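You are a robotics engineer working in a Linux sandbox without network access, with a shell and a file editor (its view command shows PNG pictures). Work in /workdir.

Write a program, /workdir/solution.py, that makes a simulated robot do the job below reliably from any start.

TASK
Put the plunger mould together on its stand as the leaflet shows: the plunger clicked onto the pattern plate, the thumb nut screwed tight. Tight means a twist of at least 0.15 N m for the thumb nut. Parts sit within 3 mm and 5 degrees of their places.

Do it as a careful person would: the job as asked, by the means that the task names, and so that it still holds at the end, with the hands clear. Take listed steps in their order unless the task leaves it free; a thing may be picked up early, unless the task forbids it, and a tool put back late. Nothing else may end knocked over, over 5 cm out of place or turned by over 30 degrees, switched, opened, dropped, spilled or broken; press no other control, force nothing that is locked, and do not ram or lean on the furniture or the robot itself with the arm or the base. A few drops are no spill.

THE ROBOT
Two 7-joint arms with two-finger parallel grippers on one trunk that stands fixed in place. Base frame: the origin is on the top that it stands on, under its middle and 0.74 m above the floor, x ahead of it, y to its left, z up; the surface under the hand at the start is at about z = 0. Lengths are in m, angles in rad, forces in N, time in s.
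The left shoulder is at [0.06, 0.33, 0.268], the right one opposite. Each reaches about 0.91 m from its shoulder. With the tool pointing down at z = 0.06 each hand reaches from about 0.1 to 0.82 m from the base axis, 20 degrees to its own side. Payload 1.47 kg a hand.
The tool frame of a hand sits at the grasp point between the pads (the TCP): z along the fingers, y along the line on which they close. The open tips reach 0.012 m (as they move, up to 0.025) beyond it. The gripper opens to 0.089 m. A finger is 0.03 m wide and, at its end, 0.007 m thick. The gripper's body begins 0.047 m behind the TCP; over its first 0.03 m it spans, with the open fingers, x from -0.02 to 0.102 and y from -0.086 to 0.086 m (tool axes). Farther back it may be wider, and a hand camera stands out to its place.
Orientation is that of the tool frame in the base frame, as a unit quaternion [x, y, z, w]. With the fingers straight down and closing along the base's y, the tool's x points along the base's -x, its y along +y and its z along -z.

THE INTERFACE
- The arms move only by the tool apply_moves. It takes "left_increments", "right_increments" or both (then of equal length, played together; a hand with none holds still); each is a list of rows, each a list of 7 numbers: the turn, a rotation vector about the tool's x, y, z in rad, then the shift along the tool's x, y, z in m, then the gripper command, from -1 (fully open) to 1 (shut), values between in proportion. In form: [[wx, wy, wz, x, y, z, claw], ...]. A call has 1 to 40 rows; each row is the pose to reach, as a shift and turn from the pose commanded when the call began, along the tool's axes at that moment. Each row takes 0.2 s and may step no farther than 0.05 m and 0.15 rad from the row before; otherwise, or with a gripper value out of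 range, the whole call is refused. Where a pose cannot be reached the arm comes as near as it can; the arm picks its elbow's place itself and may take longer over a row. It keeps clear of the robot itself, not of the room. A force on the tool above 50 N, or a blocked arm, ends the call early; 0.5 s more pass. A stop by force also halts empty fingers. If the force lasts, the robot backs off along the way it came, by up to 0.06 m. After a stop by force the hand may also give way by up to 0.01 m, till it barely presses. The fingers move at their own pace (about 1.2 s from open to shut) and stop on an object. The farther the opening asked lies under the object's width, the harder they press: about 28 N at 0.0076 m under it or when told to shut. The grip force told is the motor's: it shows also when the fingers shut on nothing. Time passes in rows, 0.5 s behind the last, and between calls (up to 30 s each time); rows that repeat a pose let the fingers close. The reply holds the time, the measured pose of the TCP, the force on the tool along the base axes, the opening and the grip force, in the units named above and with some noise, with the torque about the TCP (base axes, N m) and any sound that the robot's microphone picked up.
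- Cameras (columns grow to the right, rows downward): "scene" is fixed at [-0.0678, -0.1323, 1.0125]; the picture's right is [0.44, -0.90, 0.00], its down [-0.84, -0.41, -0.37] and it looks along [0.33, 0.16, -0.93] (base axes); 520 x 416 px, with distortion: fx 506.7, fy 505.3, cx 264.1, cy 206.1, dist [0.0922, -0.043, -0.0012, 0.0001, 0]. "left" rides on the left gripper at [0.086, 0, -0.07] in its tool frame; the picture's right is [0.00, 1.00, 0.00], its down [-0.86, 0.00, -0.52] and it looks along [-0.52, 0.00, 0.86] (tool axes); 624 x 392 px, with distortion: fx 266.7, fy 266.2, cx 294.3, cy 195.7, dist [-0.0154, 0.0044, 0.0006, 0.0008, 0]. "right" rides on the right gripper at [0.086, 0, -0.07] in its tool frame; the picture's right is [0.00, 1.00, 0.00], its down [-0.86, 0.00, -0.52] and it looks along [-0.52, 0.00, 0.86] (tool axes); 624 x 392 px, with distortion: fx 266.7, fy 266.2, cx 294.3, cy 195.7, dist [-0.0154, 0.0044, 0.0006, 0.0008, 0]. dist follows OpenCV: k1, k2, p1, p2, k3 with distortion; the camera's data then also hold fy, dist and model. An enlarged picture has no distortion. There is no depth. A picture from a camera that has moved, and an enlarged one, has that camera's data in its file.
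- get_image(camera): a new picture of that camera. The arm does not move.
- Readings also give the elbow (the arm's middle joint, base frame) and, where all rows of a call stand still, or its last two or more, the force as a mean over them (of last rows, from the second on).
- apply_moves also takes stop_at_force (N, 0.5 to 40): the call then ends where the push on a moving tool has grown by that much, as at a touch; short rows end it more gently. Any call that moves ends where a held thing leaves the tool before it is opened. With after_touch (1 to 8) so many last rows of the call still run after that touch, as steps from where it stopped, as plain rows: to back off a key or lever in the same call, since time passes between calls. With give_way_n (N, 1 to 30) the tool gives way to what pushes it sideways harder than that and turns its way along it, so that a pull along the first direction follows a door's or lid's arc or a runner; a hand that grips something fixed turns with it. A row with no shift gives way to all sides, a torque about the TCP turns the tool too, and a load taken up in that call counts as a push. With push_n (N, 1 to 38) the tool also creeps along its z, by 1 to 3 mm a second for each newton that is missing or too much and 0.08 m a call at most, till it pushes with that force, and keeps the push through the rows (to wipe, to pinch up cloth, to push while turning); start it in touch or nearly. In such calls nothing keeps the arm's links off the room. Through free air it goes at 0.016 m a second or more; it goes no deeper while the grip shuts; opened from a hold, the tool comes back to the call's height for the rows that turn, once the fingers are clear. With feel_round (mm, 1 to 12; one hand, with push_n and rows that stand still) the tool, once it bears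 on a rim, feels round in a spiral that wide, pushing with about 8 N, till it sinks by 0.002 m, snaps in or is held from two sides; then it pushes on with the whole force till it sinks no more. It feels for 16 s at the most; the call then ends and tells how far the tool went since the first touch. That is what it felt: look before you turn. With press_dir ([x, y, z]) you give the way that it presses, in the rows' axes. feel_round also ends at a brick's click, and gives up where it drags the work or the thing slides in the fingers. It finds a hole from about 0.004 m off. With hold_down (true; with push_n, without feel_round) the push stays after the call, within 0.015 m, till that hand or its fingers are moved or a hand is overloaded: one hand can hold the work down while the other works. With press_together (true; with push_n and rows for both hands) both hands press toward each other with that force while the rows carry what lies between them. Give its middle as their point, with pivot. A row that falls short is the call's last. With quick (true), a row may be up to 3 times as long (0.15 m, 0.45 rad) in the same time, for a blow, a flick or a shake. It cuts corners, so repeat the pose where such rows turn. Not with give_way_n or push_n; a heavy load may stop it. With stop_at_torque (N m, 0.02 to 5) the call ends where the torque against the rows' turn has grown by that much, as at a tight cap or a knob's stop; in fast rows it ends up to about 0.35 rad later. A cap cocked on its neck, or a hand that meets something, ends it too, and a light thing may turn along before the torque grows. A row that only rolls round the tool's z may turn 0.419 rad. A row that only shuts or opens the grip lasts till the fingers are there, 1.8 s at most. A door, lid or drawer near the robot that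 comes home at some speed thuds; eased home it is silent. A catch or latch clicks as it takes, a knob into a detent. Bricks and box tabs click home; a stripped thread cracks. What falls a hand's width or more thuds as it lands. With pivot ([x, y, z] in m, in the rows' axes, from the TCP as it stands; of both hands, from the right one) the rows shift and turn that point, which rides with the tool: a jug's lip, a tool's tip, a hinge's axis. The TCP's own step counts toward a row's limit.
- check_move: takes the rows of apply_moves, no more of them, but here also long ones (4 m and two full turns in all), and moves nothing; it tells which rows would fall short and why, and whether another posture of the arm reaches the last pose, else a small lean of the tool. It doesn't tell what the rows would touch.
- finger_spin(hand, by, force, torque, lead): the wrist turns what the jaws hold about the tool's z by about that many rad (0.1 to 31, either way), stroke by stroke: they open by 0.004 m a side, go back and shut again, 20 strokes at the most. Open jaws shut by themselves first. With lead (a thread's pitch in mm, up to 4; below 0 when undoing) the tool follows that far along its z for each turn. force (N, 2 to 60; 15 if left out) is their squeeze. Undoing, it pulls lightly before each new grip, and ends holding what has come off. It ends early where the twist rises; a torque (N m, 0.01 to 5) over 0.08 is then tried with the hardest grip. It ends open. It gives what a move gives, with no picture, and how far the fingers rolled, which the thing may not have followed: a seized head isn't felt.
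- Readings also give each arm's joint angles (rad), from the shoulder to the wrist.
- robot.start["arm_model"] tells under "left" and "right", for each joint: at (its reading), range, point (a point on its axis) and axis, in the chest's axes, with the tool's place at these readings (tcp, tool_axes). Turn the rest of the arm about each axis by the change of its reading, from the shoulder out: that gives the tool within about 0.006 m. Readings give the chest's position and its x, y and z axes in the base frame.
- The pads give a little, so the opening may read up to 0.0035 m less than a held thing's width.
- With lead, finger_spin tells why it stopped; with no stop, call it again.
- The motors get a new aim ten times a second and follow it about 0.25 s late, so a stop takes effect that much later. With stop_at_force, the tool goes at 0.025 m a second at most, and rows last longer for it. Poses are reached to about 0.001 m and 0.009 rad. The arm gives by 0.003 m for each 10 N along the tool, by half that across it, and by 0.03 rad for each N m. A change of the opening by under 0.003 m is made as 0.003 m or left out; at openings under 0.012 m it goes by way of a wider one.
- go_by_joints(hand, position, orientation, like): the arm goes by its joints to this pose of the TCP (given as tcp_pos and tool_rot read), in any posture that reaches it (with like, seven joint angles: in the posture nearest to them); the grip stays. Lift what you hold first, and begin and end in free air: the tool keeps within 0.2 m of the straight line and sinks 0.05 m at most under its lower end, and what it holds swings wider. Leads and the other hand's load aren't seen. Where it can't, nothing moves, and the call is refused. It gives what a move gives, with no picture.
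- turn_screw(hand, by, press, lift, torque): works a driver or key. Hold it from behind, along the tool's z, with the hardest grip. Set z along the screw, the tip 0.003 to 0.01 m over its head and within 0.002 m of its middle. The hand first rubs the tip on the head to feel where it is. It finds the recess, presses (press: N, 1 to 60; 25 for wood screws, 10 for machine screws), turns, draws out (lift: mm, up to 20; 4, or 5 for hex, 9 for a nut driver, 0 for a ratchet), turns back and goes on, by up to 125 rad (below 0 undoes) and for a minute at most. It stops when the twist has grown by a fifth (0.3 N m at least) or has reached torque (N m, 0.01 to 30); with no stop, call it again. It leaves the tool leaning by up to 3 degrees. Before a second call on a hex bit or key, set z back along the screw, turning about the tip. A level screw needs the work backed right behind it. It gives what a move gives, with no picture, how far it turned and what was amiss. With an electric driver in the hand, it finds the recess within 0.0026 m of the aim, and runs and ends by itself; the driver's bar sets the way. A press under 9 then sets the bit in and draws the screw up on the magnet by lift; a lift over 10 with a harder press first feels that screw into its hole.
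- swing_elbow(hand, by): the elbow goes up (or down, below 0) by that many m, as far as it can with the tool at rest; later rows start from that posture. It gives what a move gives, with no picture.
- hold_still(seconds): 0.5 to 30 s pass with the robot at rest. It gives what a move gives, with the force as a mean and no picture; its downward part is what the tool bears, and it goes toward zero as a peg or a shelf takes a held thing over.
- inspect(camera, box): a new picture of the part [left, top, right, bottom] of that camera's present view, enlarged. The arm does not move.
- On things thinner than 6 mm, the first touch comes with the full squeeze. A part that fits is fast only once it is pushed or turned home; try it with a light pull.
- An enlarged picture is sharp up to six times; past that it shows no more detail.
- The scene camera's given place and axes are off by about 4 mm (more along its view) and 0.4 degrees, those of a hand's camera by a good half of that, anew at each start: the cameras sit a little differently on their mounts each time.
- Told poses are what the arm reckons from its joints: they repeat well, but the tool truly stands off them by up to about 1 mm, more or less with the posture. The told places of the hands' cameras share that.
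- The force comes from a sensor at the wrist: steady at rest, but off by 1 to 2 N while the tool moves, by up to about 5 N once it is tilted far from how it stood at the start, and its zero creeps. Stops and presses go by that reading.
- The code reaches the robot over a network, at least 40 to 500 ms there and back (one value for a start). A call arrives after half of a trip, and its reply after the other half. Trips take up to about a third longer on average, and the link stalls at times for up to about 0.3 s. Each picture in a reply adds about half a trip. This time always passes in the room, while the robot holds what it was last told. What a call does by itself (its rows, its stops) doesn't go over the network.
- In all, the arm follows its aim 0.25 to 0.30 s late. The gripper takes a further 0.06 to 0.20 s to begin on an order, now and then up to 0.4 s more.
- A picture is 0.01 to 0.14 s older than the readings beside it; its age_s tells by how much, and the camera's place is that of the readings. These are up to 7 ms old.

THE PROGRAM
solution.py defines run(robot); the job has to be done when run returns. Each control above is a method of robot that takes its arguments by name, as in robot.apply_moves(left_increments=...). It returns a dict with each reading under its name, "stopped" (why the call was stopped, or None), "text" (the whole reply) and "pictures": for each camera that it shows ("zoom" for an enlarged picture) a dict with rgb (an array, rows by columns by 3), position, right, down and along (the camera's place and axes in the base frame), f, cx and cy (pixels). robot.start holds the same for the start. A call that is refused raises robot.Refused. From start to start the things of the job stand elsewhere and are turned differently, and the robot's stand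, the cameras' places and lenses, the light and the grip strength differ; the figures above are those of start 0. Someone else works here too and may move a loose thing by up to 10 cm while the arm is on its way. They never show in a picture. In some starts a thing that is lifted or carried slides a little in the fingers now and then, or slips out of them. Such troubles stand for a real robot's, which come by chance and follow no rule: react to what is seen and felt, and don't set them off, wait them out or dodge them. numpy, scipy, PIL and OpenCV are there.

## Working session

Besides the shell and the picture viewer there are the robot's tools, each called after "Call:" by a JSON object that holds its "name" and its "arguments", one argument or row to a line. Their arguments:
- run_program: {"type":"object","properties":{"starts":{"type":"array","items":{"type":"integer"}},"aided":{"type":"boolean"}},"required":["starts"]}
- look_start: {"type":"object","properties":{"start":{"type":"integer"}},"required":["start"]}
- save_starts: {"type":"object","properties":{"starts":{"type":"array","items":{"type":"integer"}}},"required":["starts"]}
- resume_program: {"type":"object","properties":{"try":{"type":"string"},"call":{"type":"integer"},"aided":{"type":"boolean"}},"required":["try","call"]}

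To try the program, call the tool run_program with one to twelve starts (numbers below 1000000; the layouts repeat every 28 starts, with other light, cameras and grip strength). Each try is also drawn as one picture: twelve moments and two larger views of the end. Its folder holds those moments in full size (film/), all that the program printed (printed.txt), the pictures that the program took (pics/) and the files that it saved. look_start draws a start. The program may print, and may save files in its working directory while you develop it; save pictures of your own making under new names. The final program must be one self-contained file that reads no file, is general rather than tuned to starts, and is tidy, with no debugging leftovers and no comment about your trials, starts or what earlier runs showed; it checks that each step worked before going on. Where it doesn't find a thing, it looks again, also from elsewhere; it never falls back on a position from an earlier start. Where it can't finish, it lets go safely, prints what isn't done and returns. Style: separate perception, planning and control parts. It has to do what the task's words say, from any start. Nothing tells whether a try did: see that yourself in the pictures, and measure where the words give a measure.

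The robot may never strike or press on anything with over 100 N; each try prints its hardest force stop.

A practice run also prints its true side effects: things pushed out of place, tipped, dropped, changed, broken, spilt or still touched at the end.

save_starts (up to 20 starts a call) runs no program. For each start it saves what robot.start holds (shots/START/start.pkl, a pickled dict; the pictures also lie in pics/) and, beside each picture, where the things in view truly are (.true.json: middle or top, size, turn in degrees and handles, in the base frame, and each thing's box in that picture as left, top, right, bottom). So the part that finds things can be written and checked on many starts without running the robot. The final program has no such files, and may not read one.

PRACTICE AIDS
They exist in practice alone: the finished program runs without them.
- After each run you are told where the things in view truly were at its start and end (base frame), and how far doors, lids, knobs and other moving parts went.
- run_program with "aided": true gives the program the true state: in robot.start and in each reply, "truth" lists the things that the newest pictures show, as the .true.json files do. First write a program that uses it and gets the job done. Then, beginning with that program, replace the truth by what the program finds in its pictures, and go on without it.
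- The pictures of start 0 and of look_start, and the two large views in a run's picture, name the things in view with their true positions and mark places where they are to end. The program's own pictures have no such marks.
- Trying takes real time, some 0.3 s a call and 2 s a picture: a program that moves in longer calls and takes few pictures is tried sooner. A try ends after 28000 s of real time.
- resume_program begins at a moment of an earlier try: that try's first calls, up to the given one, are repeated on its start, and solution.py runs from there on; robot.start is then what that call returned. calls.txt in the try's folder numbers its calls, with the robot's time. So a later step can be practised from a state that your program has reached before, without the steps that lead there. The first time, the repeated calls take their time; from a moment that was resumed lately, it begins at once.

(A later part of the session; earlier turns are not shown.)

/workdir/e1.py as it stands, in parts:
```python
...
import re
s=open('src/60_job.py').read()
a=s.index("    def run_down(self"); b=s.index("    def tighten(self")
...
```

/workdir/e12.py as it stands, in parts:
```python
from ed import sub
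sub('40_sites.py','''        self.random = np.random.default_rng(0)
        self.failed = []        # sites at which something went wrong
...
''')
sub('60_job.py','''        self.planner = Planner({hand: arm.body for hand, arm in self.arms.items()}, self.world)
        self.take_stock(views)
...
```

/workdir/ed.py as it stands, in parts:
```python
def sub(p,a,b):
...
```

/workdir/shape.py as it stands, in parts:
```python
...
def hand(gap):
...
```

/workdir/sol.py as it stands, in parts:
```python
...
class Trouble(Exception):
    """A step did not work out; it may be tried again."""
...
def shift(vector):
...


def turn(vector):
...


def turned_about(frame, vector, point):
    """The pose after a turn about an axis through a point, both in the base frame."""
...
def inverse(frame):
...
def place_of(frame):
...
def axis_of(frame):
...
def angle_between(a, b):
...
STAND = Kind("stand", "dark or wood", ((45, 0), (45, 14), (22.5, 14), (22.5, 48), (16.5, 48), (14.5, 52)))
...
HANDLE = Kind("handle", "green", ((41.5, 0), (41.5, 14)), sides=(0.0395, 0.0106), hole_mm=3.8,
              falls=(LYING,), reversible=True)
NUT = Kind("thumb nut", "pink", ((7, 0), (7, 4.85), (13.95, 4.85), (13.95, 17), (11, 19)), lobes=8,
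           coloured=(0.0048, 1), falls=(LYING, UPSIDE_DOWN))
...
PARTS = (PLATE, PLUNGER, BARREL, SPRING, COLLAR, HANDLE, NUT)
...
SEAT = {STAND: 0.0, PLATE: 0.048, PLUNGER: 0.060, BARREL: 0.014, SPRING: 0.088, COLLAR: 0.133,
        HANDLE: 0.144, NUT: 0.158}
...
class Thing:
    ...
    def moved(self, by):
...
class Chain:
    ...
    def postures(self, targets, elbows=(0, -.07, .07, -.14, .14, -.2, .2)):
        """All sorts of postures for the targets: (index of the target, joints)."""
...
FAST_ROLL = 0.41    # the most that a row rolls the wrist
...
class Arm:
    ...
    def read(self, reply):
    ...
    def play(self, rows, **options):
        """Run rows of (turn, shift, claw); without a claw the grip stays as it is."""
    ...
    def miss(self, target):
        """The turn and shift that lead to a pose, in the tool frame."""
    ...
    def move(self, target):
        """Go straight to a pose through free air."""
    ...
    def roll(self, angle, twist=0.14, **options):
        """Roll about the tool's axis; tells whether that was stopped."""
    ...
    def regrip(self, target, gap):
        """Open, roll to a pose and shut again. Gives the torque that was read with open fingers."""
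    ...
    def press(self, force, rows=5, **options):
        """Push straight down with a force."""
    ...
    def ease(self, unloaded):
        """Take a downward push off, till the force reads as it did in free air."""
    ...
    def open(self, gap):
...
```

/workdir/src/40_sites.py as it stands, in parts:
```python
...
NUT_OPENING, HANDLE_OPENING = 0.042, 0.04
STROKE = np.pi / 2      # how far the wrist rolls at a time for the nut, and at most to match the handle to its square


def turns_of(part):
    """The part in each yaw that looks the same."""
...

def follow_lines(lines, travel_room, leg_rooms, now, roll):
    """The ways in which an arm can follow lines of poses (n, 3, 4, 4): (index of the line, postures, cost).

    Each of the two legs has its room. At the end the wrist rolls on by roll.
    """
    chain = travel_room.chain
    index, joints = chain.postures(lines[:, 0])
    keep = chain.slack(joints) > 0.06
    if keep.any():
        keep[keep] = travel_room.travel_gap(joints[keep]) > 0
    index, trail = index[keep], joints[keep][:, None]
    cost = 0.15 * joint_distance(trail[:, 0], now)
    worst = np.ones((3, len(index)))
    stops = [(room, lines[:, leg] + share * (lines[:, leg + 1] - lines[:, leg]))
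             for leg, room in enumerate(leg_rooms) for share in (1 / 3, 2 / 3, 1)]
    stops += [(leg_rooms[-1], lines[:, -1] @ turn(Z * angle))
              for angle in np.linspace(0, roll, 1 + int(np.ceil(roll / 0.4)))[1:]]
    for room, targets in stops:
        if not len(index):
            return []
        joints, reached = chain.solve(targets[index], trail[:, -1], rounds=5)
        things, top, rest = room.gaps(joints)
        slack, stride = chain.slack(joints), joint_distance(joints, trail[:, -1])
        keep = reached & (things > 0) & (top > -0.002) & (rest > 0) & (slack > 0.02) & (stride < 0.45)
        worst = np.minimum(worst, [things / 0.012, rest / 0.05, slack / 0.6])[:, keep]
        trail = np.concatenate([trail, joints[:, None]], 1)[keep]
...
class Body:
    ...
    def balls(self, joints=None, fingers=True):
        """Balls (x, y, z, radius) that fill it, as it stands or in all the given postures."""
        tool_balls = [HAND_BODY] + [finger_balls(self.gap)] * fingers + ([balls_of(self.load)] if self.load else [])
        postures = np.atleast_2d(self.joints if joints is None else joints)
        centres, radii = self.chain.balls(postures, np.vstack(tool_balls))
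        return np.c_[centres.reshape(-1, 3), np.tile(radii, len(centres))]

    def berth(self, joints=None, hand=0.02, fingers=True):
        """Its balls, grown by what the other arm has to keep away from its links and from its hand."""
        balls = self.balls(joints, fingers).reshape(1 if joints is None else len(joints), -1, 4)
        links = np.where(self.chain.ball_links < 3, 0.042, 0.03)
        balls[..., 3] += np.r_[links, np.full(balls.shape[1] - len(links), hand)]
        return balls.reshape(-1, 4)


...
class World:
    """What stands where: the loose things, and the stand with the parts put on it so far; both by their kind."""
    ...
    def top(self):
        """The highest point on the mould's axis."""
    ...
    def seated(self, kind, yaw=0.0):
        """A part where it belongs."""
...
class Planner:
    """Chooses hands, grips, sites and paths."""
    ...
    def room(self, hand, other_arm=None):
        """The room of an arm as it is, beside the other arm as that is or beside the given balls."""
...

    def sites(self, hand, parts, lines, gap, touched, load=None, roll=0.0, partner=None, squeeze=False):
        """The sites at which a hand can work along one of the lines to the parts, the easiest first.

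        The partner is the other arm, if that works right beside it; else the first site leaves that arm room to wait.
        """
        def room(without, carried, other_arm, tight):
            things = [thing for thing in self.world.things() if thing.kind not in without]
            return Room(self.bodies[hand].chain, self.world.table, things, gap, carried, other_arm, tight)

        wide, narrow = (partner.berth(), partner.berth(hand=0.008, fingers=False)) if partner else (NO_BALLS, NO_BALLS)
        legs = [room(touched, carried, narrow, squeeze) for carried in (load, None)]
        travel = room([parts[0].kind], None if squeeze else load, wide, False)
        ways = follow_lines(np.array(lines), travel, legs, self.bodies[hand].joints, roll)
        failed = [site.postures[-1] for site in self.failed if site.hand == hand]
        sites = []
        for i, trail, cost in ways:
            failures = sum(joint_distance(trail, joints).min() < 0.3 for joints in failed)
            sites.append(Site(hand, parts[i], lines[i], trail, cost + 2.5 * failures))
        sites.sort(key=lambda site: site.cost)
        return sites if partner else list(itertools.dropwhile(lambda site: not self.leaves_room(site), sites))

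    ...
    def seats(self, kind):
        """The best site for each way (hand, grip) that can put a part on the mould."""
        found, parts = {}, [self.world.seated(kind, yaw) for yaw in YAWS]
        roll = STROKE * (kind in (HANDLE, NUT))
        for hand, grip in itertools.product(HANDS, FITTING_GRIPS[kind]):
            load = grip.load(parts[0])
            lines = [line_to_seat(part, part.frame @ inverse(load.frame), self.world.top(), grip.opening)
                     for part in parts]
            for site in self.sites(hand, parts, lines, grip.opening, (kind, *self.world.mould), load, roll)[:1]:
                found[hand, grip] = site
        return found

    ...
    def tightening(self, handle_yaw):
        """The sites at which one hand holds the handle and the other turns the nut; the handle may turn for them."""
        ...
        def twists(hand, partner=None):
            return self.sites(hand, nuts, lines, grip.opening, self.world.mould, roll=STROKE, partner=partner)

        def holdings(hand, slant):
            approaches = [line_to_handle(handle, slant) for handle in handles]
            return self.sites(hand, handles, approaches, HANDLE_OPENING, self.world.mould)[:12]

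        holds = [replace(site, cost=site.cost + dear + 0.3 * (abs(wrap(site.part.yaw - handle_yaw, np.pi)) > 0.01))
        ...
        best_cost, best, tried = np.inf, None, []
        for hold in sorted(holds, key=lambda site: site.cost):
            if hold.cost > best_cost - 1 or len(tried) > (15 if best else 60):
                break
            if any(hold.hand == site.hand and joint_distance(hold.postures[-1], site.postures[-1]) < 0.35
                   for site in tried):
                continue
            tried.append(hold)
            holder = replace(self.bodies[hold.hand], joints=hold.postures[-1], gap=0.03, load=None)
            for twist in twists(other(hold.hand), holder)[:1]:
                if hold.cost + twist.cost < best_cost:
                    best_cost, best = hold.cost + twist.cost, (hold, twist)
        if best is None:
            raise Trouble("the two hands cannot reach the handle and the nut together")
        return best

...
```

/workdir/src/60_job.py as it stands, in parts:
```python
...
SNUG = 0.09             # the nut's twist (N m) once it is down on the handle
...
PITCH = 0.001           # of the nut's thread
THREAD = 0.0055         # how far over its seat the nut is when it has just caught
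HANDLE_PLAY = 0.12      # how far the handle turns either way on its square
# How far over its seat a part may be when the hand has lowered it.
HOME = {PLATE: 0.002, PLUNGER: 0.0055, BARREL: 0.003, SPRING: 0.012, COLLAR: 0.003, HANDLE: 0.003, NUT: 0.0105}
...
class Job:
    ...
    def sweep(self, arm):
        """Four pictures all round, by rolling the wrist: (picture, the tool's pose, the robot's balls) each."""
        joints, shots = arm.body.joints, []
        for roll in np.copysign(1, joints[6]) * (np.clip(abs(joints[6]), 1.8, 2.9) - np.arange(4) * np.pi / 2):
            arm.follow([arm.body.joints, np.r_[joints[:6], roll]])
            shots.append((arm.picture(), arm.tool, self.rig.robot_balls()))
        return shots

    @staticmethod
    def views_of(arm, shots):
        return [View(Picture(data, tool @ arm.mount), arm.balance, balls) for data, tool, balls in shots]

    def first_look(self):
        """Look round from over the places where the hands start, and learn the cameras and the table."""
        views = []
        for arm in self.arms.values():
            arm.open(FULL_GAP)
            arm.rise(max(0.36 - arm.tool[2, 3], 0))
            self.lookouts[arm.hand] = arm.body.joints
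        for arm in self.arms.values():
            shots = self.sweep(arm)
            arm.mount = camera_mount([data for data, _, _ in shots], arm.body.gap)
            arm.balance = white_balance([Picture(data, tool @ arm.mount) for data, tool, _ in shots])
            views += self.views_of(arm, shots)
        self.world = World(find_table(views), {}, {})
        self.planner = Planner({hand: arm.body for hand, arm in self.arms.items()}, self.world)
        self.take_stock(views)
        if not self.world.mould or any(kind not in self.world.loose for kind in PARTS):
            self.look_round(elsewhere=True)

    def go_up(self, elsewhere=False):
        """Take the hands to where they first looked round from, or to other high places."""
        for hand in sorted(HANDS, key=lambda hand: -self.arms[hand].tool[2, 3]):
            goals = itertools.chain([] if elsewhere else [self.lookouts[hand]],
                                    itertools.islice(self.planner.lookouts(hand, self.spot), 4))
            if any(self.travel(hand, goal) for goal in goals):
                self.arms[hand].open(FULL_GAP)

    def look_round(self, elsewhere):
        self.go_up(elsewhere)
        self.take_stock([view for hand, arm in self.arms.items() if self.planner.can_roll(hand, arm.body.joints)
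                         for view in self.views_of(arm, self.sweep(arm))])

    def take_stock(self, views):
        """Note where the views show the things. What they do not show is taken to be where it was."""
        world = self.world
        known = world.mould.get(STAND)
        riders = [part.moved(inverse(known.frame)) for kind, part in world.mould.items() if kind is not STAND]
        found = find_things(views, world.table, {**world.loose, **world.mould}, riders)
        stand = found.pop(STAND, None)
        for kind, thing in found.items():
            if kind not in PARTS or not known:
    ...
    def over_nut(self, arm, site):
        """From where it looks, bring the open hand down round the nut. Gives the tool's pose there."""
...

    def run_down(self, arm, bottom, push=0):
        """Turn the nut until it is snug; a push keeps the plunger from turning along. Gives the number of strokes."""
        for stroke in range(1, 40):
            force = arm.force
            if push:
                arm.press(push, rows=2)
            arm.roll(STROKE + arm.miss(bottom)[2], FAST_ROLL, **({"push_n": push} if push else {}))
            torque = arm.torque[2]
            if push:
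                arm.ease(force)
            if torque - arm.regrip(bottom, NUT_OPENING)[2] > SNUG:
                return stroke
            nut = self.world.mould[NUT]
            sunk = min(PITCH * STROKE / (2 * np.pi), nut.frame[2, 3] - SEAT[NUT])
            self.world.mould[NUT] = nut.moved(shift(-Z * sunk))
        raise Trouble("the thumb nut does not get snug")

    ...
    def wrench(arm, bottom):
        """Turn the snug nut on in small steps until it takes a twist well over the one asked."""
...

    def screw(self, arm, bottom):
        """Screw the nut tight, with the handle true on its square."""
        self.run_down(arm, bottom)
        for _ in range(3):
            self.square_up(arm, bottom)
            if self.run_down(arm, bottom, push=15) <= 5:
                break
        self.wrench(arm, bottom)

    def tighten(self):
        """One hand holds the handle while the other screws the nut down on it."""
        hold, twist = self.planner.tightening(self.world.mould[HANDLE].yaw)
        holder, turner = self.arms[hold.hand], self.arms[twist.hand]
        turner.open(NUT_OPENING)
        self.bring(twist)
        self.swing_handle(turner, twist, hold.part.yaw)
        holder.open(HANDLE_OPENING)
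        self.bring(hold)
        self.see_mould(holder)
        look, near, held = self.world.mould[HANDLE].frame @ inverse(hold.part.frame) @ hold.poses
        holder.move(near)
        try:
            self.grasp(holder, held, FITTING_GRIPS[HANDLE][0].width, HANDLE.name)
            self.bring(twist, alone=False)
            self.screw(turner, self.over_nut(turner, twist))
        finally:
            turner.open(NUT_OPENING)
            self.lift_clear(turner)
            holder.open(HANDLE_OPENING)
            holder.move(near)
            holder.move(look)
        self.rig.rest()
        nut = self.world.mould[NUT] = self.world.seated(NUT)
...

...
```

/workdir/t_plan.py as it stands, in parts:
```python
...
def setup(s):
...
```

```bash
cd /workdir && python - <<'E'
from ed import sub
sub('40_sites.py', '''def follow_lines(lines, travel_room, leg_rooms, now, roll):''', '''def follow_lines(lines, travel_room, leg_rooms, now, then):''')
sub('40_sites.py', '''    Each of the two legs has its room. At the end the wrist rolls on by roll.
''', '''    Each of the two legs has its room. Then the tool goes through further poses, given in its frame at the end.
''')
sub('40_sites.py', '''    stops += [(leg_rooms[-1], lines[:, -1] @ turn(Z * angle))
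              for angle in np.linspace(0, roll, 1 + int(np.ceil(roll / 0.4)))[1:]]
''', '''    stops += [(leg_rooms[-1], lines[:, -1] @ further) for further in then]
''')
sub('40_sites.py', '''STROKE = np.pi / 2      # how far the wrist rolls at a time for the nut, and at most to match the handle to its square
''', '''STROKE = np.pi / 2      # how far the wrist rolls at a time for the nut, and at most to match the handle to its square
ROLLING = tuple(turn(Z * STROKE * k / 4) for k in range(1, 5))
SWING = 0.2             # turns the handle from the end of its play on the square to a little past the middle
''')
sub('40_sites.py', '''        balls = self.balls(joints, fingers).reshape(1 if joints is None else len(joints), -1, 4)
''', '''        postures = np.atleast_2d(self.joints if joints is None else joints)
        balls = self.balls(postures, fingers).reshape(len(postures), -1, 4)
''')
sub('40_sites.py', "load=None, roll=0.0, partner=None, squeeze=False):", "load=None, then=(), partner=None, squeeze=False):")
sub('40_sites.py', "self.bodies[hand].joints, roll)", "self.bodies[hand].joints, then)")
sub('40_sites.py', "        roll = STROKE * (kind in (HANDLE, NUT))\n", "        then = ROLLING if kind in (HANDLE, NUT) else ()\n")
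sub('40_sites.py', "(kind, *self.world.mould), load, roll)[:1]:", "(kind, *self.world.mould), load, then)[:1]:")
sub('40_sites.py', "self.world.mould, roll=STROKE, partner=partner)", "self.world.mould, then=ROLLING, partner=partner)")
sub('40_sites.py', '''            return self.sites(hand, handles, approaches, HANDLE_OPENING, self.world.mould)[:12]
''', '''            swung = inverse(approaches[0][-1]) @ turned_about(approaches[0][-1], Z * SWING, self.world.top())
            return self.sites(hand, handles, approaches, HANDLE_OPENING, self.world.mould, then=[swung])[:12]
''')
sub('40_sites.py', "joints=hold.postures[-1], gap=0.03, load=None)", "joints=hold.postures[-2:], gap=0.03, load=None)")
s=open('src/60_job.py').read()
i=s.index("    def run_down(self"); j=s.index("    @staticmethod\n    def wrench")
s=s[:i]+'''    @staticmethod
    def stroke(arm, angle, pushed):
        """Turn the nut; a push on it keeps the plunger from turning along. Gives the torque at the end."""
        if not pushed:
            arm.roll(angle, FAST_ROLL)
            return arm.torque[2]
        unloaded = arm.force
        arm.press(PUSH, rows=2)
        arm.roll(angle, FAST_ROLL, push_n=PUSH)
        torque = arm.torque[2]
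        arm.ease(unloaded)
        return torque

    def run_down(self, arm, bottom, pushed):
        """Turn the nut until it is snug. Gives the number of strokes."""
        for count in range(1, 40):
            torque = self.stroke(arm, STROKE + arm.miss(bottom)[2], pushed)
            if torque - arm.regrip(bottom, NUT_OPENING)[2] > SNUG:
                return count
            nut = self.world.mould[NUT]
            sunk = min(PITCH * STROKE / (2 * np.pi), nut.frame[2, 3] - SEAT[NUT])
            self.world.mould[NUT] = nut.moved(shift(-Z * sunk))
        raise Trouble("the thumb nut does not get snug")

    def square_up(self, turner, holder, bottom):
        """Slacken the snug nut; then, with the plunger pushed still, swing the handle to the middle of its play."""
        for _ in range(3):
            turner.regrip(bottom @ turn(Z * STROKE), NUT_OPENING)
            self.stroke(turner, -STROKE, pushed=True)
        unloaded, held = turner.force, holder.tool
        turner.press(PUSH, rows=2)
        holder.move(turned_about(held, Z * SWING, place_of(bottom)))
        holder.move(held)
        turner.ease(unloaded)

'''+s[j:]
open('src/60_job.py','w').write(s)
sub('60_job.py', '''    def screw(self, arm, bottom):
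        """Screw the nut tight, with the handle true on its square."""
        self.run_down(arm, bottom)
        for _ in range(3):
            self.square_up(arm, bottom)
            if self.run_down(arm, bottom, push=15) <= 5:
                break
        self.wrench(arm, bottom)
''', '''    def screw(self, turner, holder, bottom):
        """Screw the nut tight, with the handle true on its square."""
        self.run_down(turner, bottom, pushed=False)
        for _ in range(3):
            self.square_up(turner, holder, bottom)
            if self.run_down(turner, bottom, pushed=True) <= 5:
                break
        self.wrench(turner, bottom)
''')
sub('60_job.py', "self.screw(turner, self.over_nut(turner, twist))", "self.screw(turner, holder, self.over_nut(turner, twist))")
sub('60_job.py', "HANDLE_PLAY = 0.12      # how far the handle turns either way on its square\n", "PUSH = 15               # on the nut (N), to keep the plunger still\n")
E
grep -n "roll\b" src/40_sites.py | head; python build.py hooks.py; export OMP_NUM_THREADS=1 OPENBLAS_NUM_THREADS=1; cat > t_ti.py <<'E'
from t_plan import *
for s in map(int,sys.argv[1:]):
    w,B,P=setup(s); st=w.mould[STAND]; fixed={k:t for k,t in w.loose.items() if k not in PARTS}
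    T=Planner(B,World(w.table,fixed,{STAND:st})); msg=f'{s}:'
    for k in PARTS: T.world.mould[k]=T.world.seated(k)
    for y in (0,.13):
        try: h,t=T.tightening(y); msg+=f' {h.hand[0]}{np.degrees(angle_between(axis_of(h.poses[-1]),-Z)):.0f} {h.cost:.1f}+{t.cost:.1f}'
        except Trouble as e: msg+=' NOHOLD'
    print(msg,end=' | ',flush=True)
E
(timeout 560 python t_ti.py $(seq 0 2 27) > o1.txt 2>&1 &) ; timeout 560 python t_ti.py $(seq 1 2 27) > o2.txt 2>&1; sleep 15; cat o1.txt; echo; cat o2.txt
```

```text
360:        options = np.array([np.r_[joints[:6], roll] for joints in self.resting[hand] for roll in (-1.6, 1.6)])
387:        """High postures over the table, about a spot first, in which the wrist can roll all the way round."""
391:        return (joints for joints in self.resting[hand][over][order] if self.can_roll(hand, joints))
393:    def can_roll(self, hand, joints):
394:        rolled = np.array([np.r_[joints[:6], roll] for roll in np.linspace(-3, 3, 13)])
0: r75 0.7+0.5 r75 0.8+0.4 | 2: l75 0.8+0.4 r75 0.8+0.6 | 4: r75 0.7+0.6 r75 0.7+0.8 | 6: r75 1.1+0.5 r60 1.2+1.0 | 8: l75 0.8+0.5 r75 0.7+0.6 | 10: r75 0.8+1.2 r75 0.8+1.2 | 12: l75 1.0+1.5 l75 1.0+1.5 | 14: l75 0.8+1.3 l75 0.6+1.3 | 16: r75 1.1+0.6 r75 1.1+0.4 | 18: l75 0.7+0.4 l75 0.7+0.4 | 20: r75 0.6+0.4 r75 0.6+0.4 | 22: l75 0.7+2.4 l75 0.5+2.4 | 24: l75 0.7+0.4 r75 0.7+0.5 | 26: l75 0.8+1.1 l75 0.9+1.1 | 
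1: r75 0.8+1.2 l75 0.8+1.3 | 3: l75 1.0+0.6 l75 0.7+0.6 | 5: r75 0.7+1.1 r75 0.7+1.0 | 7: l75 0.8+0.4 l75 0.8+0.5 | 9: NOHOLD NOHOLD | 11: l75 0.9+1.4 l75 0.6+1.4 | 13: r75 0.9+0.5 l75 1.0+0.5 | 15: r75 0.3+0.8 r75 0.4+0.9 | 17: l75 0.3+1.3 l75 0.6+1.6 | 19: r75 0.9+2.5 r75 0.9+2.5 | 21: r75 0.9+2.5 r75 0.9+2.5 | 23: l75 0.8+0.7 l75 0.7+0.9 | 25: l90 3.2+3.2 l90 3.5+2.3 | 27: r75 0.9+0.6 r75 0.9+0.6 | 
```

```bash
cd /workdir && export OMP_NUM_THREADS=1 OPENBLAS_NUM_THREADS=1; (timeout 560 python t_plan.py 9 > o1.txt 2>&1 &) ; timeout 560 python t_plan.py 25 > o2.txt 2>&1; sleep 25; cat o1.txt o2.txt
```

```text
25: platR12(3.1,0.3;2/2) plunR47(1.4,2.4;3/3) >R0(0.5,0.2;3/w2) barrL30(0.6,0.5;w2/2) spriR-15(3.2,0.2;3/w3) collR0(0.4,0.1;2/2) handL15(0.3,0.3;xww4/2) >R0(1.6,0.3;xw2/w2) nutR0(0.6,0.1;3/w3) holdL90u(3.5,3.1;w2/w3,2) 44s
```

```bash
cd /workdir && sleep 20; cat o1.txt; pgrep -af t_plan
```

```text
9: STANDr20(2.2)[ 0.03  -0.018  0.   ] platR22(0.5,0.1;2/w2) plunL47(1.5,2.6;w2/w4) >R0(0.6,1.1;w4/w4) barrR30(0.1,0.3;w3/w3) spriR15(0.4,0.1;2/2) collR12(2.2,0.3;w3/w3) handR0(0.2,1.9;3/w3) nutR0(0.7,1.9;3/w3) holdR75d(1.0,2.9;w2/w3,2) 96s
```

Call:
{"name": "run_program", "arguments": {
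  "starts": [157,170,146,147,158,177,192,193,195,119],
  "aided": true
}}

```text
start 157: the program ran to its end; ended at 994 s after 633 calls; force stops 0; side effects: none; picture: runs/054_start157/film.png
truly, at the start (base frame, m): mould stand middle [0.148, 0.102, 0.026], turned 108.0 degrees; pattern plate middle [0.336, 0.153, 0.01], turned -119.0 degrees; mould barrel middle [0.329, -0.13, 0.037], turned -133.0 degrees; coil spring middle [0.331, -0.233, 0.023], turned 116.0 degrees; spring collar middle [0.176, -0.184, 0.005], turned -103.0 degrees; cross handle middle [0.377, -0.439, 0.007], turned 159.0 degrees; plunger middle [0.094, -0.103, 0.014], turned 36.0 degrees; thumb nut middle [0.224, -0.151, 0.01], turned -168.0 degrees; leaflet middle [0.612, -0.227, 0.133], turned -105.0 degrees; peg block middle [0.33, -0.31, 0.014], turned -90.0 degrees; sealed corn starch tub middle [0.65, -0.65, 0.064], turned -90.0 degrees
truly, at the end (base frame, m): mould stand middle [0.15, 0.1, 0.026], turned 112.0 degrees; pattern plate middle [0.15, 0.099, 0.058], turned -45.0 degrees; mould barrel middle [0.15, 0.099, 0.051], turned -64.0 degrees; coil spring middle [0.15, 0.099, 0.111], turned 161.0 degrees; spring collar middle [0.15, 0.099, 0.138], turned -153.0 degrees; cross handle middle [0.15, 0.098, 0.151], turned 15.0 degrees; plunger middle [0.15, 0.099, 0.115], turned 104.0 degrees; thumb nut middle [0.15, 0.099, 0.167], turned 133.0 degrees; leaflet middle [0.612, -0.227, 0.133], turned -105.0 degrees; peg block middle [0.33, -0.31, 0.014], turned -90.0 degrees
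A step went wrong: the pattern plate slipped out of the fingers.
A step went wrong: the fingers missed the pattern plate.
A step went wrong: the barrel slipped out of the fingers.
FINAL yaw -1.0 nut z 0.158 last T ['22.', '19.', '21.', '34.', '44.']
The mould is put together and the thumb nut is tight.
refused 0 calls 633 t 994.4 cpu 115

start 170: the program ran to its end; ended at 1190 s after 655 calls; force stops 0; side effects: none; picture: runs/054_start170/film.png
truly, at the start (base frame, m): mould stand middle [0.219, 0.075, 0.026], turned 52.0 degrees; mould barrel middle [0.15, 0.207, 0.037], turned -61.0 degrees; coil spring middle [0.194, -0.106, 0.023], turned 95.0 degrees; spring collar middle [0.23, -0.149, 0.005], turned -8.0 degrees; cross handle middle [0.252, -0.263, 0.007], turned -102.0 degrees; plunger middle [0.285, 0.259, 0.014], turned -157.0 degrees; thumb nut middle [0.352, -0.033, 0.01], turned -2.0 degrees; leaflet middle [0.551, -0.066, 0.133], turned -71.0 degrees; peg block middle [0.28, -0.06, 0.014], turned -90.0 degrees
truly, at the end (base frame, m): mould stand middle [0.242, 0.148, 0.026], turned 49.0 degrees; pattern plate middle [0.241, 0.148, 0.058], turned -179.0 degrees; mould barrel middle [0.241, 0.149, 0.051], turned -16.0 degrees; coil spring middle [0.241, 0.149, 0.111], turned 106.0 degrees; spring collar middle [0.241, 0.149, 0.138], turned 14.0 degrees; cross handle middle [0.24, 0.148, 0.151], turned -58.0 degrees; plunger middle [0.241, 0.148, 0.115], turned 31.0 degrees; thumb nut middle [0.241, 0.148, 0.167], turned -39.0 degrees; leaflet middle [0.551, -0.066, 0.133], turned -71.0 degrees; peg block middle [0.28, -0.06, 0.014], turned -90.0 degrees
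A step went wrong: the pattern plate is not in sight.
A step went wrong: the plunger has slid in the fingers.
FINAL yaw -1.0 nut z 0.158 last T ['21.', '21.', '21.', '19.', '44.']
The mould is put together and the thumb nut is tight.
refused 1 calls 655 t 1189.8 cpu 165

start 146: the program ran to its end; ended at 952 s after 628 calls; force stops 0; side effects: none; picture: runs/054_start146/film.png
truly, at the start (base frame, m): mould stand middle [0.394, 0.277, 0.026], turned 135.0 degrees; pattern plate middle [0.262, 0.194, 0.01], turned -164.0 degrees; mould barrel middle [0.55, 0.399, 0.037], turned 16.0 degrees; coil spring middle [0.18, 0.046, 0.023], turned -44.0 degrees; spring collar middle [0.231, 0.271, 0.005], turned -77.0 degrees; cross handle middle [0.113, 0.108, 0.007], turned -158.0 degrees; plunger middle [0.403, 0.448, 0.014], turned 81.0 degrees; leaflet middle [0.534, 0.007, 0.133], turned -149.0 degrees; peg block middle [0.226, 0.113, 0.014], turned -135.0 degrees
truly, at the end (base frame, m): mould stand middle [0.394, 0.277, 0.026], turned 135.0 degrees; mould barrel middle [0.394, 0.279, 0.051], turned 79.0 degrees; coil spring middle [0.394, 0.279, 0.111], turned 63.0 degrees; spring collar middle [0.394, 0.279, 0.138], turned -105.0 degrees; cross handle middle [0.393, 0.279, 0.151], turned 25.0 degrees; thumb nut middle [0.394, 0.279, 0.167], turned -48.0 degrees; leaflet middle [0.534, 0.007, 0.133], turned -149.0 degrees; peg block middle [0.226, 0.113, 0.014], turned -135.0 degrees
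A step went wrong: the fingers missed the pattern plate.
A step went wrong: the pattern plate slipped out of the fingers.
A step went wrong: the thumb nut slipped out of the fingers.
FINAL yaw -2.0 nut z 0.158 last T ['24.', '24.', '21.', '26.', '42.']
The mould is put together and the thumb nut is tight.
refused 0 calls 628 t 951.5 cpu 121

start 147: the program ran to its end; ended at 835 s after 499 calls; force stops 0; side effects: none; picture: runs/054_start147/film.png
truly, at the start (base frame, m): mould stand middle [0.331, 0.15, 0.026], turned -53.0 degrees; pattern plate middle [0.327, -0.018, 0.01], turned 54.0 degrees; mould barrel middle [0.357, 0.286, 0.037], turned 73.0 degrees; coil spring middle [0.274, 0.28, 0.023], turned 20.0 degrees; spring collar middle [0.123, -0.058, 0.005], turned -75.0 degrees; cross handle middle [0.095, 0.115, 0.007], turned 116.0 degrees; plunger middle [0.488, 0.317, 0.014], turned 120.0 degrees; thumb nut middle [0.251, 0.109, 0.01], turned -77.0 degrees; leaflet middle [0.599, 0.034, 0.133], turned -133.0 degrees; peg block middle [0.226, 0.042, 0.014], turned -135.0 degrees
truly, at the end (base frame, m): mould stand middle [0.331, 0.15, 0.026], turned -53.0 degrees; mould barrel middle [0.331, 0.15, 0.051], turned 43.0 degrees; coil spring middle [0.331, 0.15, 0.111], turned 4.0 degrees; spring collar middle [0.331, 0.15, 0.138], turned -61.0 degrees; cross handle middle [0.33, 0.149, 0.151], turned 23.0 degrees; plunger middle [0.331, 0.149, 0.115], turned 22.0 degrees; thumb nut middle [0.331, 0.149, 0.167], turned -143.0 degrees; leaflet middle [0.599, 0.034, 0.133], turned -133.0 degrees; peg block middle [0.226, 0.042, 0.014], turned -135.0 degrees
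FINAL yaw -1.0 nut z 0.158 last T ['1.', '24.', '21.', '23.', '35.']
The mould is put together and the thumb nut is tight.
refused 0 calls 499 t 834.7 cpu 93

start 158: the program ran to its end; ended at 889 s after 514 calls; force stops 0; side effects: none; picture: runs/054_start158/film.png
truly, at the start (base frame, m): mould stand middle [0.215, 0.056, 0.026], turned -174.0 degrees; pattern plate middle [0.042, 0.184, 0.01], turned -75.0 degrees; mould barrel middle [0.096, -0.068, 0.037], turned 60.0 degrees; coil spring middle [0.227, -0.091, 0.023], turned 58.0 degrees; spring collar middle [0.115, -0.172, 0.005], turned -25.0 degrees; cross handle middle [0.331, -0.327, 0.007], turned -114.0 degrees; plunger middle [0.321, -0.061, 0.014], turned -66.0 degrees; thumb nut middle [0.165, -0.329, 0.01], turned 53.0 degrees; leaflet middle [0.526, -0.155, 0.133], turned -80.0 degrees; peg block middle [0.23, -0.21, 0.014], turned -90.0 degrees; sealed corn starch tub middle [0.55, -0.55, 0.064], turned -90.0 degrees
truly, at the end (base frame, m): mould stand middle [0.215, 0.056, 0.026], turned -174.0 degrees; pattern plate middle [0.216, 0.055, 0.058], turned -16.0 degrees; mould barrel middle [0.216, 0.055, 0.051], turned 59.0 degrees; coil spring middle [0.216, 0.055, 0.111], turned -17.0 degrees; spring collar middle [0.216, 0.055, 0.138], turned -11.0 degrees; cross handle middle [0.216, 0.055, 0.151], turned -150.0 degrees; plunger middle [0.216, 0.055, 0.115], turned 118.0 degrees; thumb nut middle [0.216, 0.055, 0.167], turned -65.0 degrees; leaflet middle [0.526, -0.155, 0.133], turned -80.0 degrees; peg block middle [0.23, -0.21, 0.014], turned -90.0 degrees
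FINAL yaw -2.0 nut z 0.158 last T ['20.', '24.', '22.', '27.', '40.']
The mould is put together and the thumb nut is tight.
refused 1 calls 514 t 889.0 cpu 94

start 177: the program ran to its end; ended at 792 s after 511 calls; force stops 0; side effects: none; picture: runs/054_start177/film.png
truly, at the start (base frame, m): mould stand middle [0.176, 0.276, 0.026], turned 60.0 degrees; pattern plate middle [0.286, 0.366, 0.01], turned -121.0 degrees; mould barrel middle [0.414, 0.184, 0.037], turned 97.0 degrees; spring collar middle [0.048, 0.078, 0.005], turned 113.0 degrees; cross handle middle [0.287, 0.196, 0.007], turned -81.0 degrees; plunger middle [0.42, 0.401, 0.014], turned 67.0 degrees; thumb nut middle [0.164, 0.074, 0.01], turned 136.0 degrees; leaflet middle [0.56, 0.073, 0.133], turned -142.0 degrees; peg block middle [0.226, 0.113, 0.014], turned -135.0 degrees
truly, at the end (base frame, m): mould stand middle [0.206, 0.26, 0.026], turned 60.0 degrees; pattern plate middle [0.204, 0.26, 0.058], turned 118.0 degrees; mould barrel middle [0.205, 0.26, 0.051], turned -61.0 degrees; coil spring middle [0.205, 0.26, 0.111], turned 63.0 degrees; spring collar middle [0.205, 0.26, 0.138], turned 24.0 degrees; cross handle middle [0.204, 0.26, 0.151], turned 98.0 degrees; plunger middle [0.204, 0.26, 0.115], turned -83.0 degrees; thumb nut middle [0.204, 0.26, 0.167], turned 115.0 degrees; leaflet middle [0.56, 0.073, 0.133], turned -142.0 degrees; peg block middle [0.226, 0.113, 0.014], turned -135.0 degrees
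FINAL yaw -1.0 nut z 0.158 last T ['25.', '1.', '30.', '22.', '35.']
The mould is put together and the thumb nut is tight.
refused 0 calls 511 t 792.4 cpu 145

start 192: the program ran to its end; ended at 903 s after 524 calls; force stops 0; side effects: none; picture: runs/054_start192/film.png
truly, at the start (base frame, m): mould stand middle [0.387, 0.167, 0.026], turned 171.0 degrees; pattern plate middle [0.095, -0.098, 0.01], turned -109.0 degrees; mould barrel middle [0.319, 0.317, 0.037], turned 62.0 degrees; coil spring middle [0.415, -0.035, 0.023], turned -109.0 degrees; spring collar middle [0.447, -0.09, 0.005], turned -168.0 degrees; cross handle middle [0.336, -0.265, 0.007], turned 79.0 degrees; plunger middle [0.157, 0.245, 0.014], turned 105.0 degrees; thumb nut middle [0.273, -0.027, 0.01], turned -180.0 degrees; leaflet middle [0.598, 0.009, 0.133], turned -85.0 degrees; peg block middle [0.33, -0.11, 0.014], turned -90.0 degrees
truly, at the end (base frame, m): mould stand middle [0.388, 0.168, 0.026], turned 171.0 degrees; pattern plate middle [0.387, 0.169, 0.058], turned -127.0 degrees; mould barrel middle [0.388, 0.169, 0.051], turned 48.0 degrees; coil spring middle [0.388, 0.169, 0.111], turned -109.0 degrees; spring collar middle [0.388, 0.169, 0.138], turned 28.0 degrees; cross handle middle [0.387, 0.169, 0.151], turned -174.0 degrees; plunger middle [0.387, 0.169, 0.115], turned 5.0 degrees; thumb nut middle [0.387, 0.169, 0.167], turned 5.0 degrees; leaflet middle [0.598, 0.009, 0.133], turned -85.0 degrees; peg block middle [0.33, -0.11, 0.014], turned -90.0 degrees
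A step went wrong: the pattern plate slipped out of the fingers.
A step went wrong: the fingers missed the pattern plate.
FINAL yaw -1.0 nut z 0.158 last T ['24.', '24.', '25.', '25.', '45.']
The mould is put together and the thumb nut is tight.
refused 0 calls 524 t 903.2 cpu 119

start 193: the program ran to its end; ended at 879 s after 559 calls; force stops 0; side effects: none; picture: runs/054_start193/film.png
truly, at the start (base frame, m): mould stand middle [0.137, 0.152, 0.026], turned 101.0 degrees; pattern plate middle [0.058, 0.067, 0.01], turned 30.0 degrees; mould barrel middle [0.109, -0.058, 0.037], turned 46.0 degrees; coil spring middle [0.301, -0.091, 0.023], turned 28.0 degrees; spring collar middle [0.401, -0.272, 0.005], turned -83.0 degrees; cross handle middle [0.23, -0.261, 0.007], turned -10.0 degrees; plunger middle [0.281, -0.188, 0.014], turned -77.0 degrees; thumb nut middle [0.194, -0.038, 0.01], turned -131.0 degrees; leaflet middle [0.453, 0.046, 0.133], turned -44.0 degrees; peg block middle [0.344, -0.069, 0.014], turned -30.0 degrees; sealed corn starch tub middle [0.778, -0.142, 0.064], turned -45.0 degrees
truly, at the end (base frame, m): mould stand middle [0.155, 0.122, 0.026], turned 101.0 degrees; pattern plate middle [0.155, 0.124, 0.058], turned 62.0 degrees; mould barrel middle [0.155, 0.123, 0.051], turned 63.0 degrees; coil spring middle [0.154, 0.123, 0.111], turned -29.0 degrees; spring collar middle [0.155, 0.123, 0.138], turned -65.0 degrees; cross handle middle [0.155, 0.124, 0.151], turned -55.0 degrees; plunger middle [0.155, 0.124, 0.115], turned 33.0 degrees; thumb nut middle [0.155, 0.124, 0.167], turned -86.0 degrees; leaflet middle [0.453, 0.046, 0.133], turned -44.0 degrees; peg block middle [0.344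, -0.069, 0.014], turned -30.0 degrees
A step went wrong: the pattern plate slipped out of the fingers.
FINAL yaw -2.0 nut z 0.158 last T ['29.', '24.', '23.', '26.', '39.']
The mould is put together and the thumb nut is tight.
refused 0 calls 559 t 879.4 cpu 221

start 195: the program ran to its end; ended at 1142 s after 601 calls; force stops 0; side effects: none; picture: runs/054_start195/film.png
truly, at the start (base frame, m): mould stand middle [0.339, 0.371, 0.026], turned -163.0 degrees; pattern plate middle [0.513, 0.369, 0.01], turned -46.0 degrees; mould barrel middle [0.393, 0.243, 0.037], turned 60.0 degrees; coil spring middle [0.271, -0.035, 0.023], turned -157.0 degrees; spring collar middle [0.074, 0.063, 0.005], turned 90.0 degrees; cross handle middle [0.21, 0.246, 0.007], turned 41.0 degrees; plunger middle [0.453, 0.168, 0.014], turned 134.0 degrees; thumb nut middle [0.221, 0.181, 0.01], turned -65.0 degrees; leaflet middle [0.568, 0.006, 0.133], turned -140.0 degrees; peg block middle [0.226, 0.043, 0.014], turned -135.0 degrees
truly, at the end (base frame, m): mould stand middle [0.339, 0.371, 0.026], turned -163.0 degrees; pattern plate middle [0.338, 0.372, 0.058], turned -151.0 degrees; mould barrel middle [0.338, 0.372, 0.051], turned -3.0 degrees; coil spring middle [0.338, 0.371, 0.111], turned -143.0 degrees; spring collar middle [0.338, 0.372, 0.138], turned -60.0 degrees; cross handle middle [0.337, 0.372, 0.151], turned -67.0 degrees; plunger middle [0.338, 0.372, 0.115], turned 21.0 degrees; thumb nut middle [0.338, 0.372, 0.167], turned 55.0 degrees; leaflet middle [0.568, 0.006, 0.133], turned -140.0 degrees; peg block middle [0.226, 0.043, 0.014], turned -135.0 degrees
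A step went wrong: the barrel is not where it was.
A step went wrong: the barrel does not go on.
FINAL yaw -2.0 nut z 0.158 last T ['24.', '3.', '28.', '28.', '40.']
The mould is put together and the thumb nut is tight.
refused 0 calls 601 t 1142.3 cpu 87

start 119: the program ran to its end; ended at 928 s after 488 calls; force stops 0; side effects: none; picture: runs/054_start119/film.png
truly, at the start (base frame, m): mould stand middle [0.331, 0.15, 0.026], turned -53.0 degrees; pattern plate middle [0.327, -0.018, 0.01], turned 54.0 degrees; mould barrel middle [0.357, 0.287, 0.037], turned 73.0 degrees; coil spring middle [0.274, 0.28, 0.023], turned 20.0 degrees; spring collar middle [0.123, -0.058, 0.005], turned -75.0 degrees; cross handle middle [0.095, 0.115, 0.007], turned 116.0 degrees; plunger middle [0.488, 0.317, 0.014], turned 120.0 degrees; thumb nut middle [0.251, 0.109, 0.01], turned -77.0 degrees; leaflet middle [0.599, 0.034, 0.133], turned -133.0 degrees; peg block middle [0.226, 0.043, 0.014], turned -135.0 degrees
truly, at the end (base frame, m): mould stand middle [0.331, 0.151, 0.026], turned -53.0 degrees; mould barrel middle [0.331, 0.151, 0.051], turned 44.0 degrees; coil spring middle [0.331, 0.151, 0.111], turned 3.0 degrees; spring collar middle [0.331, 0.152, 0.138], turned -60.0 degrees; cross handle middle [0.331, 0.15, 0.151], turned 43.0 degrees; plunger middle [0.331, 0.151, 0.115], turned 42.0 degrees; thumb nut middle [0.331, 0.151, 0.167], turned -123.0 degrees; leaflet middle [0.599, 0.034, 0.133], turned -133.0 degrees; peg block middle [0.226, 0.043, 0.014], turned -135.0 degrees
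FINAL yaw -1.0 nut z 0.158 last T ['27.', '28.', '20.', '21.', '39.']
The mould is put together and the thumb nut is tight.
refused 0 calls 488 t 927.6 cpu 92
```

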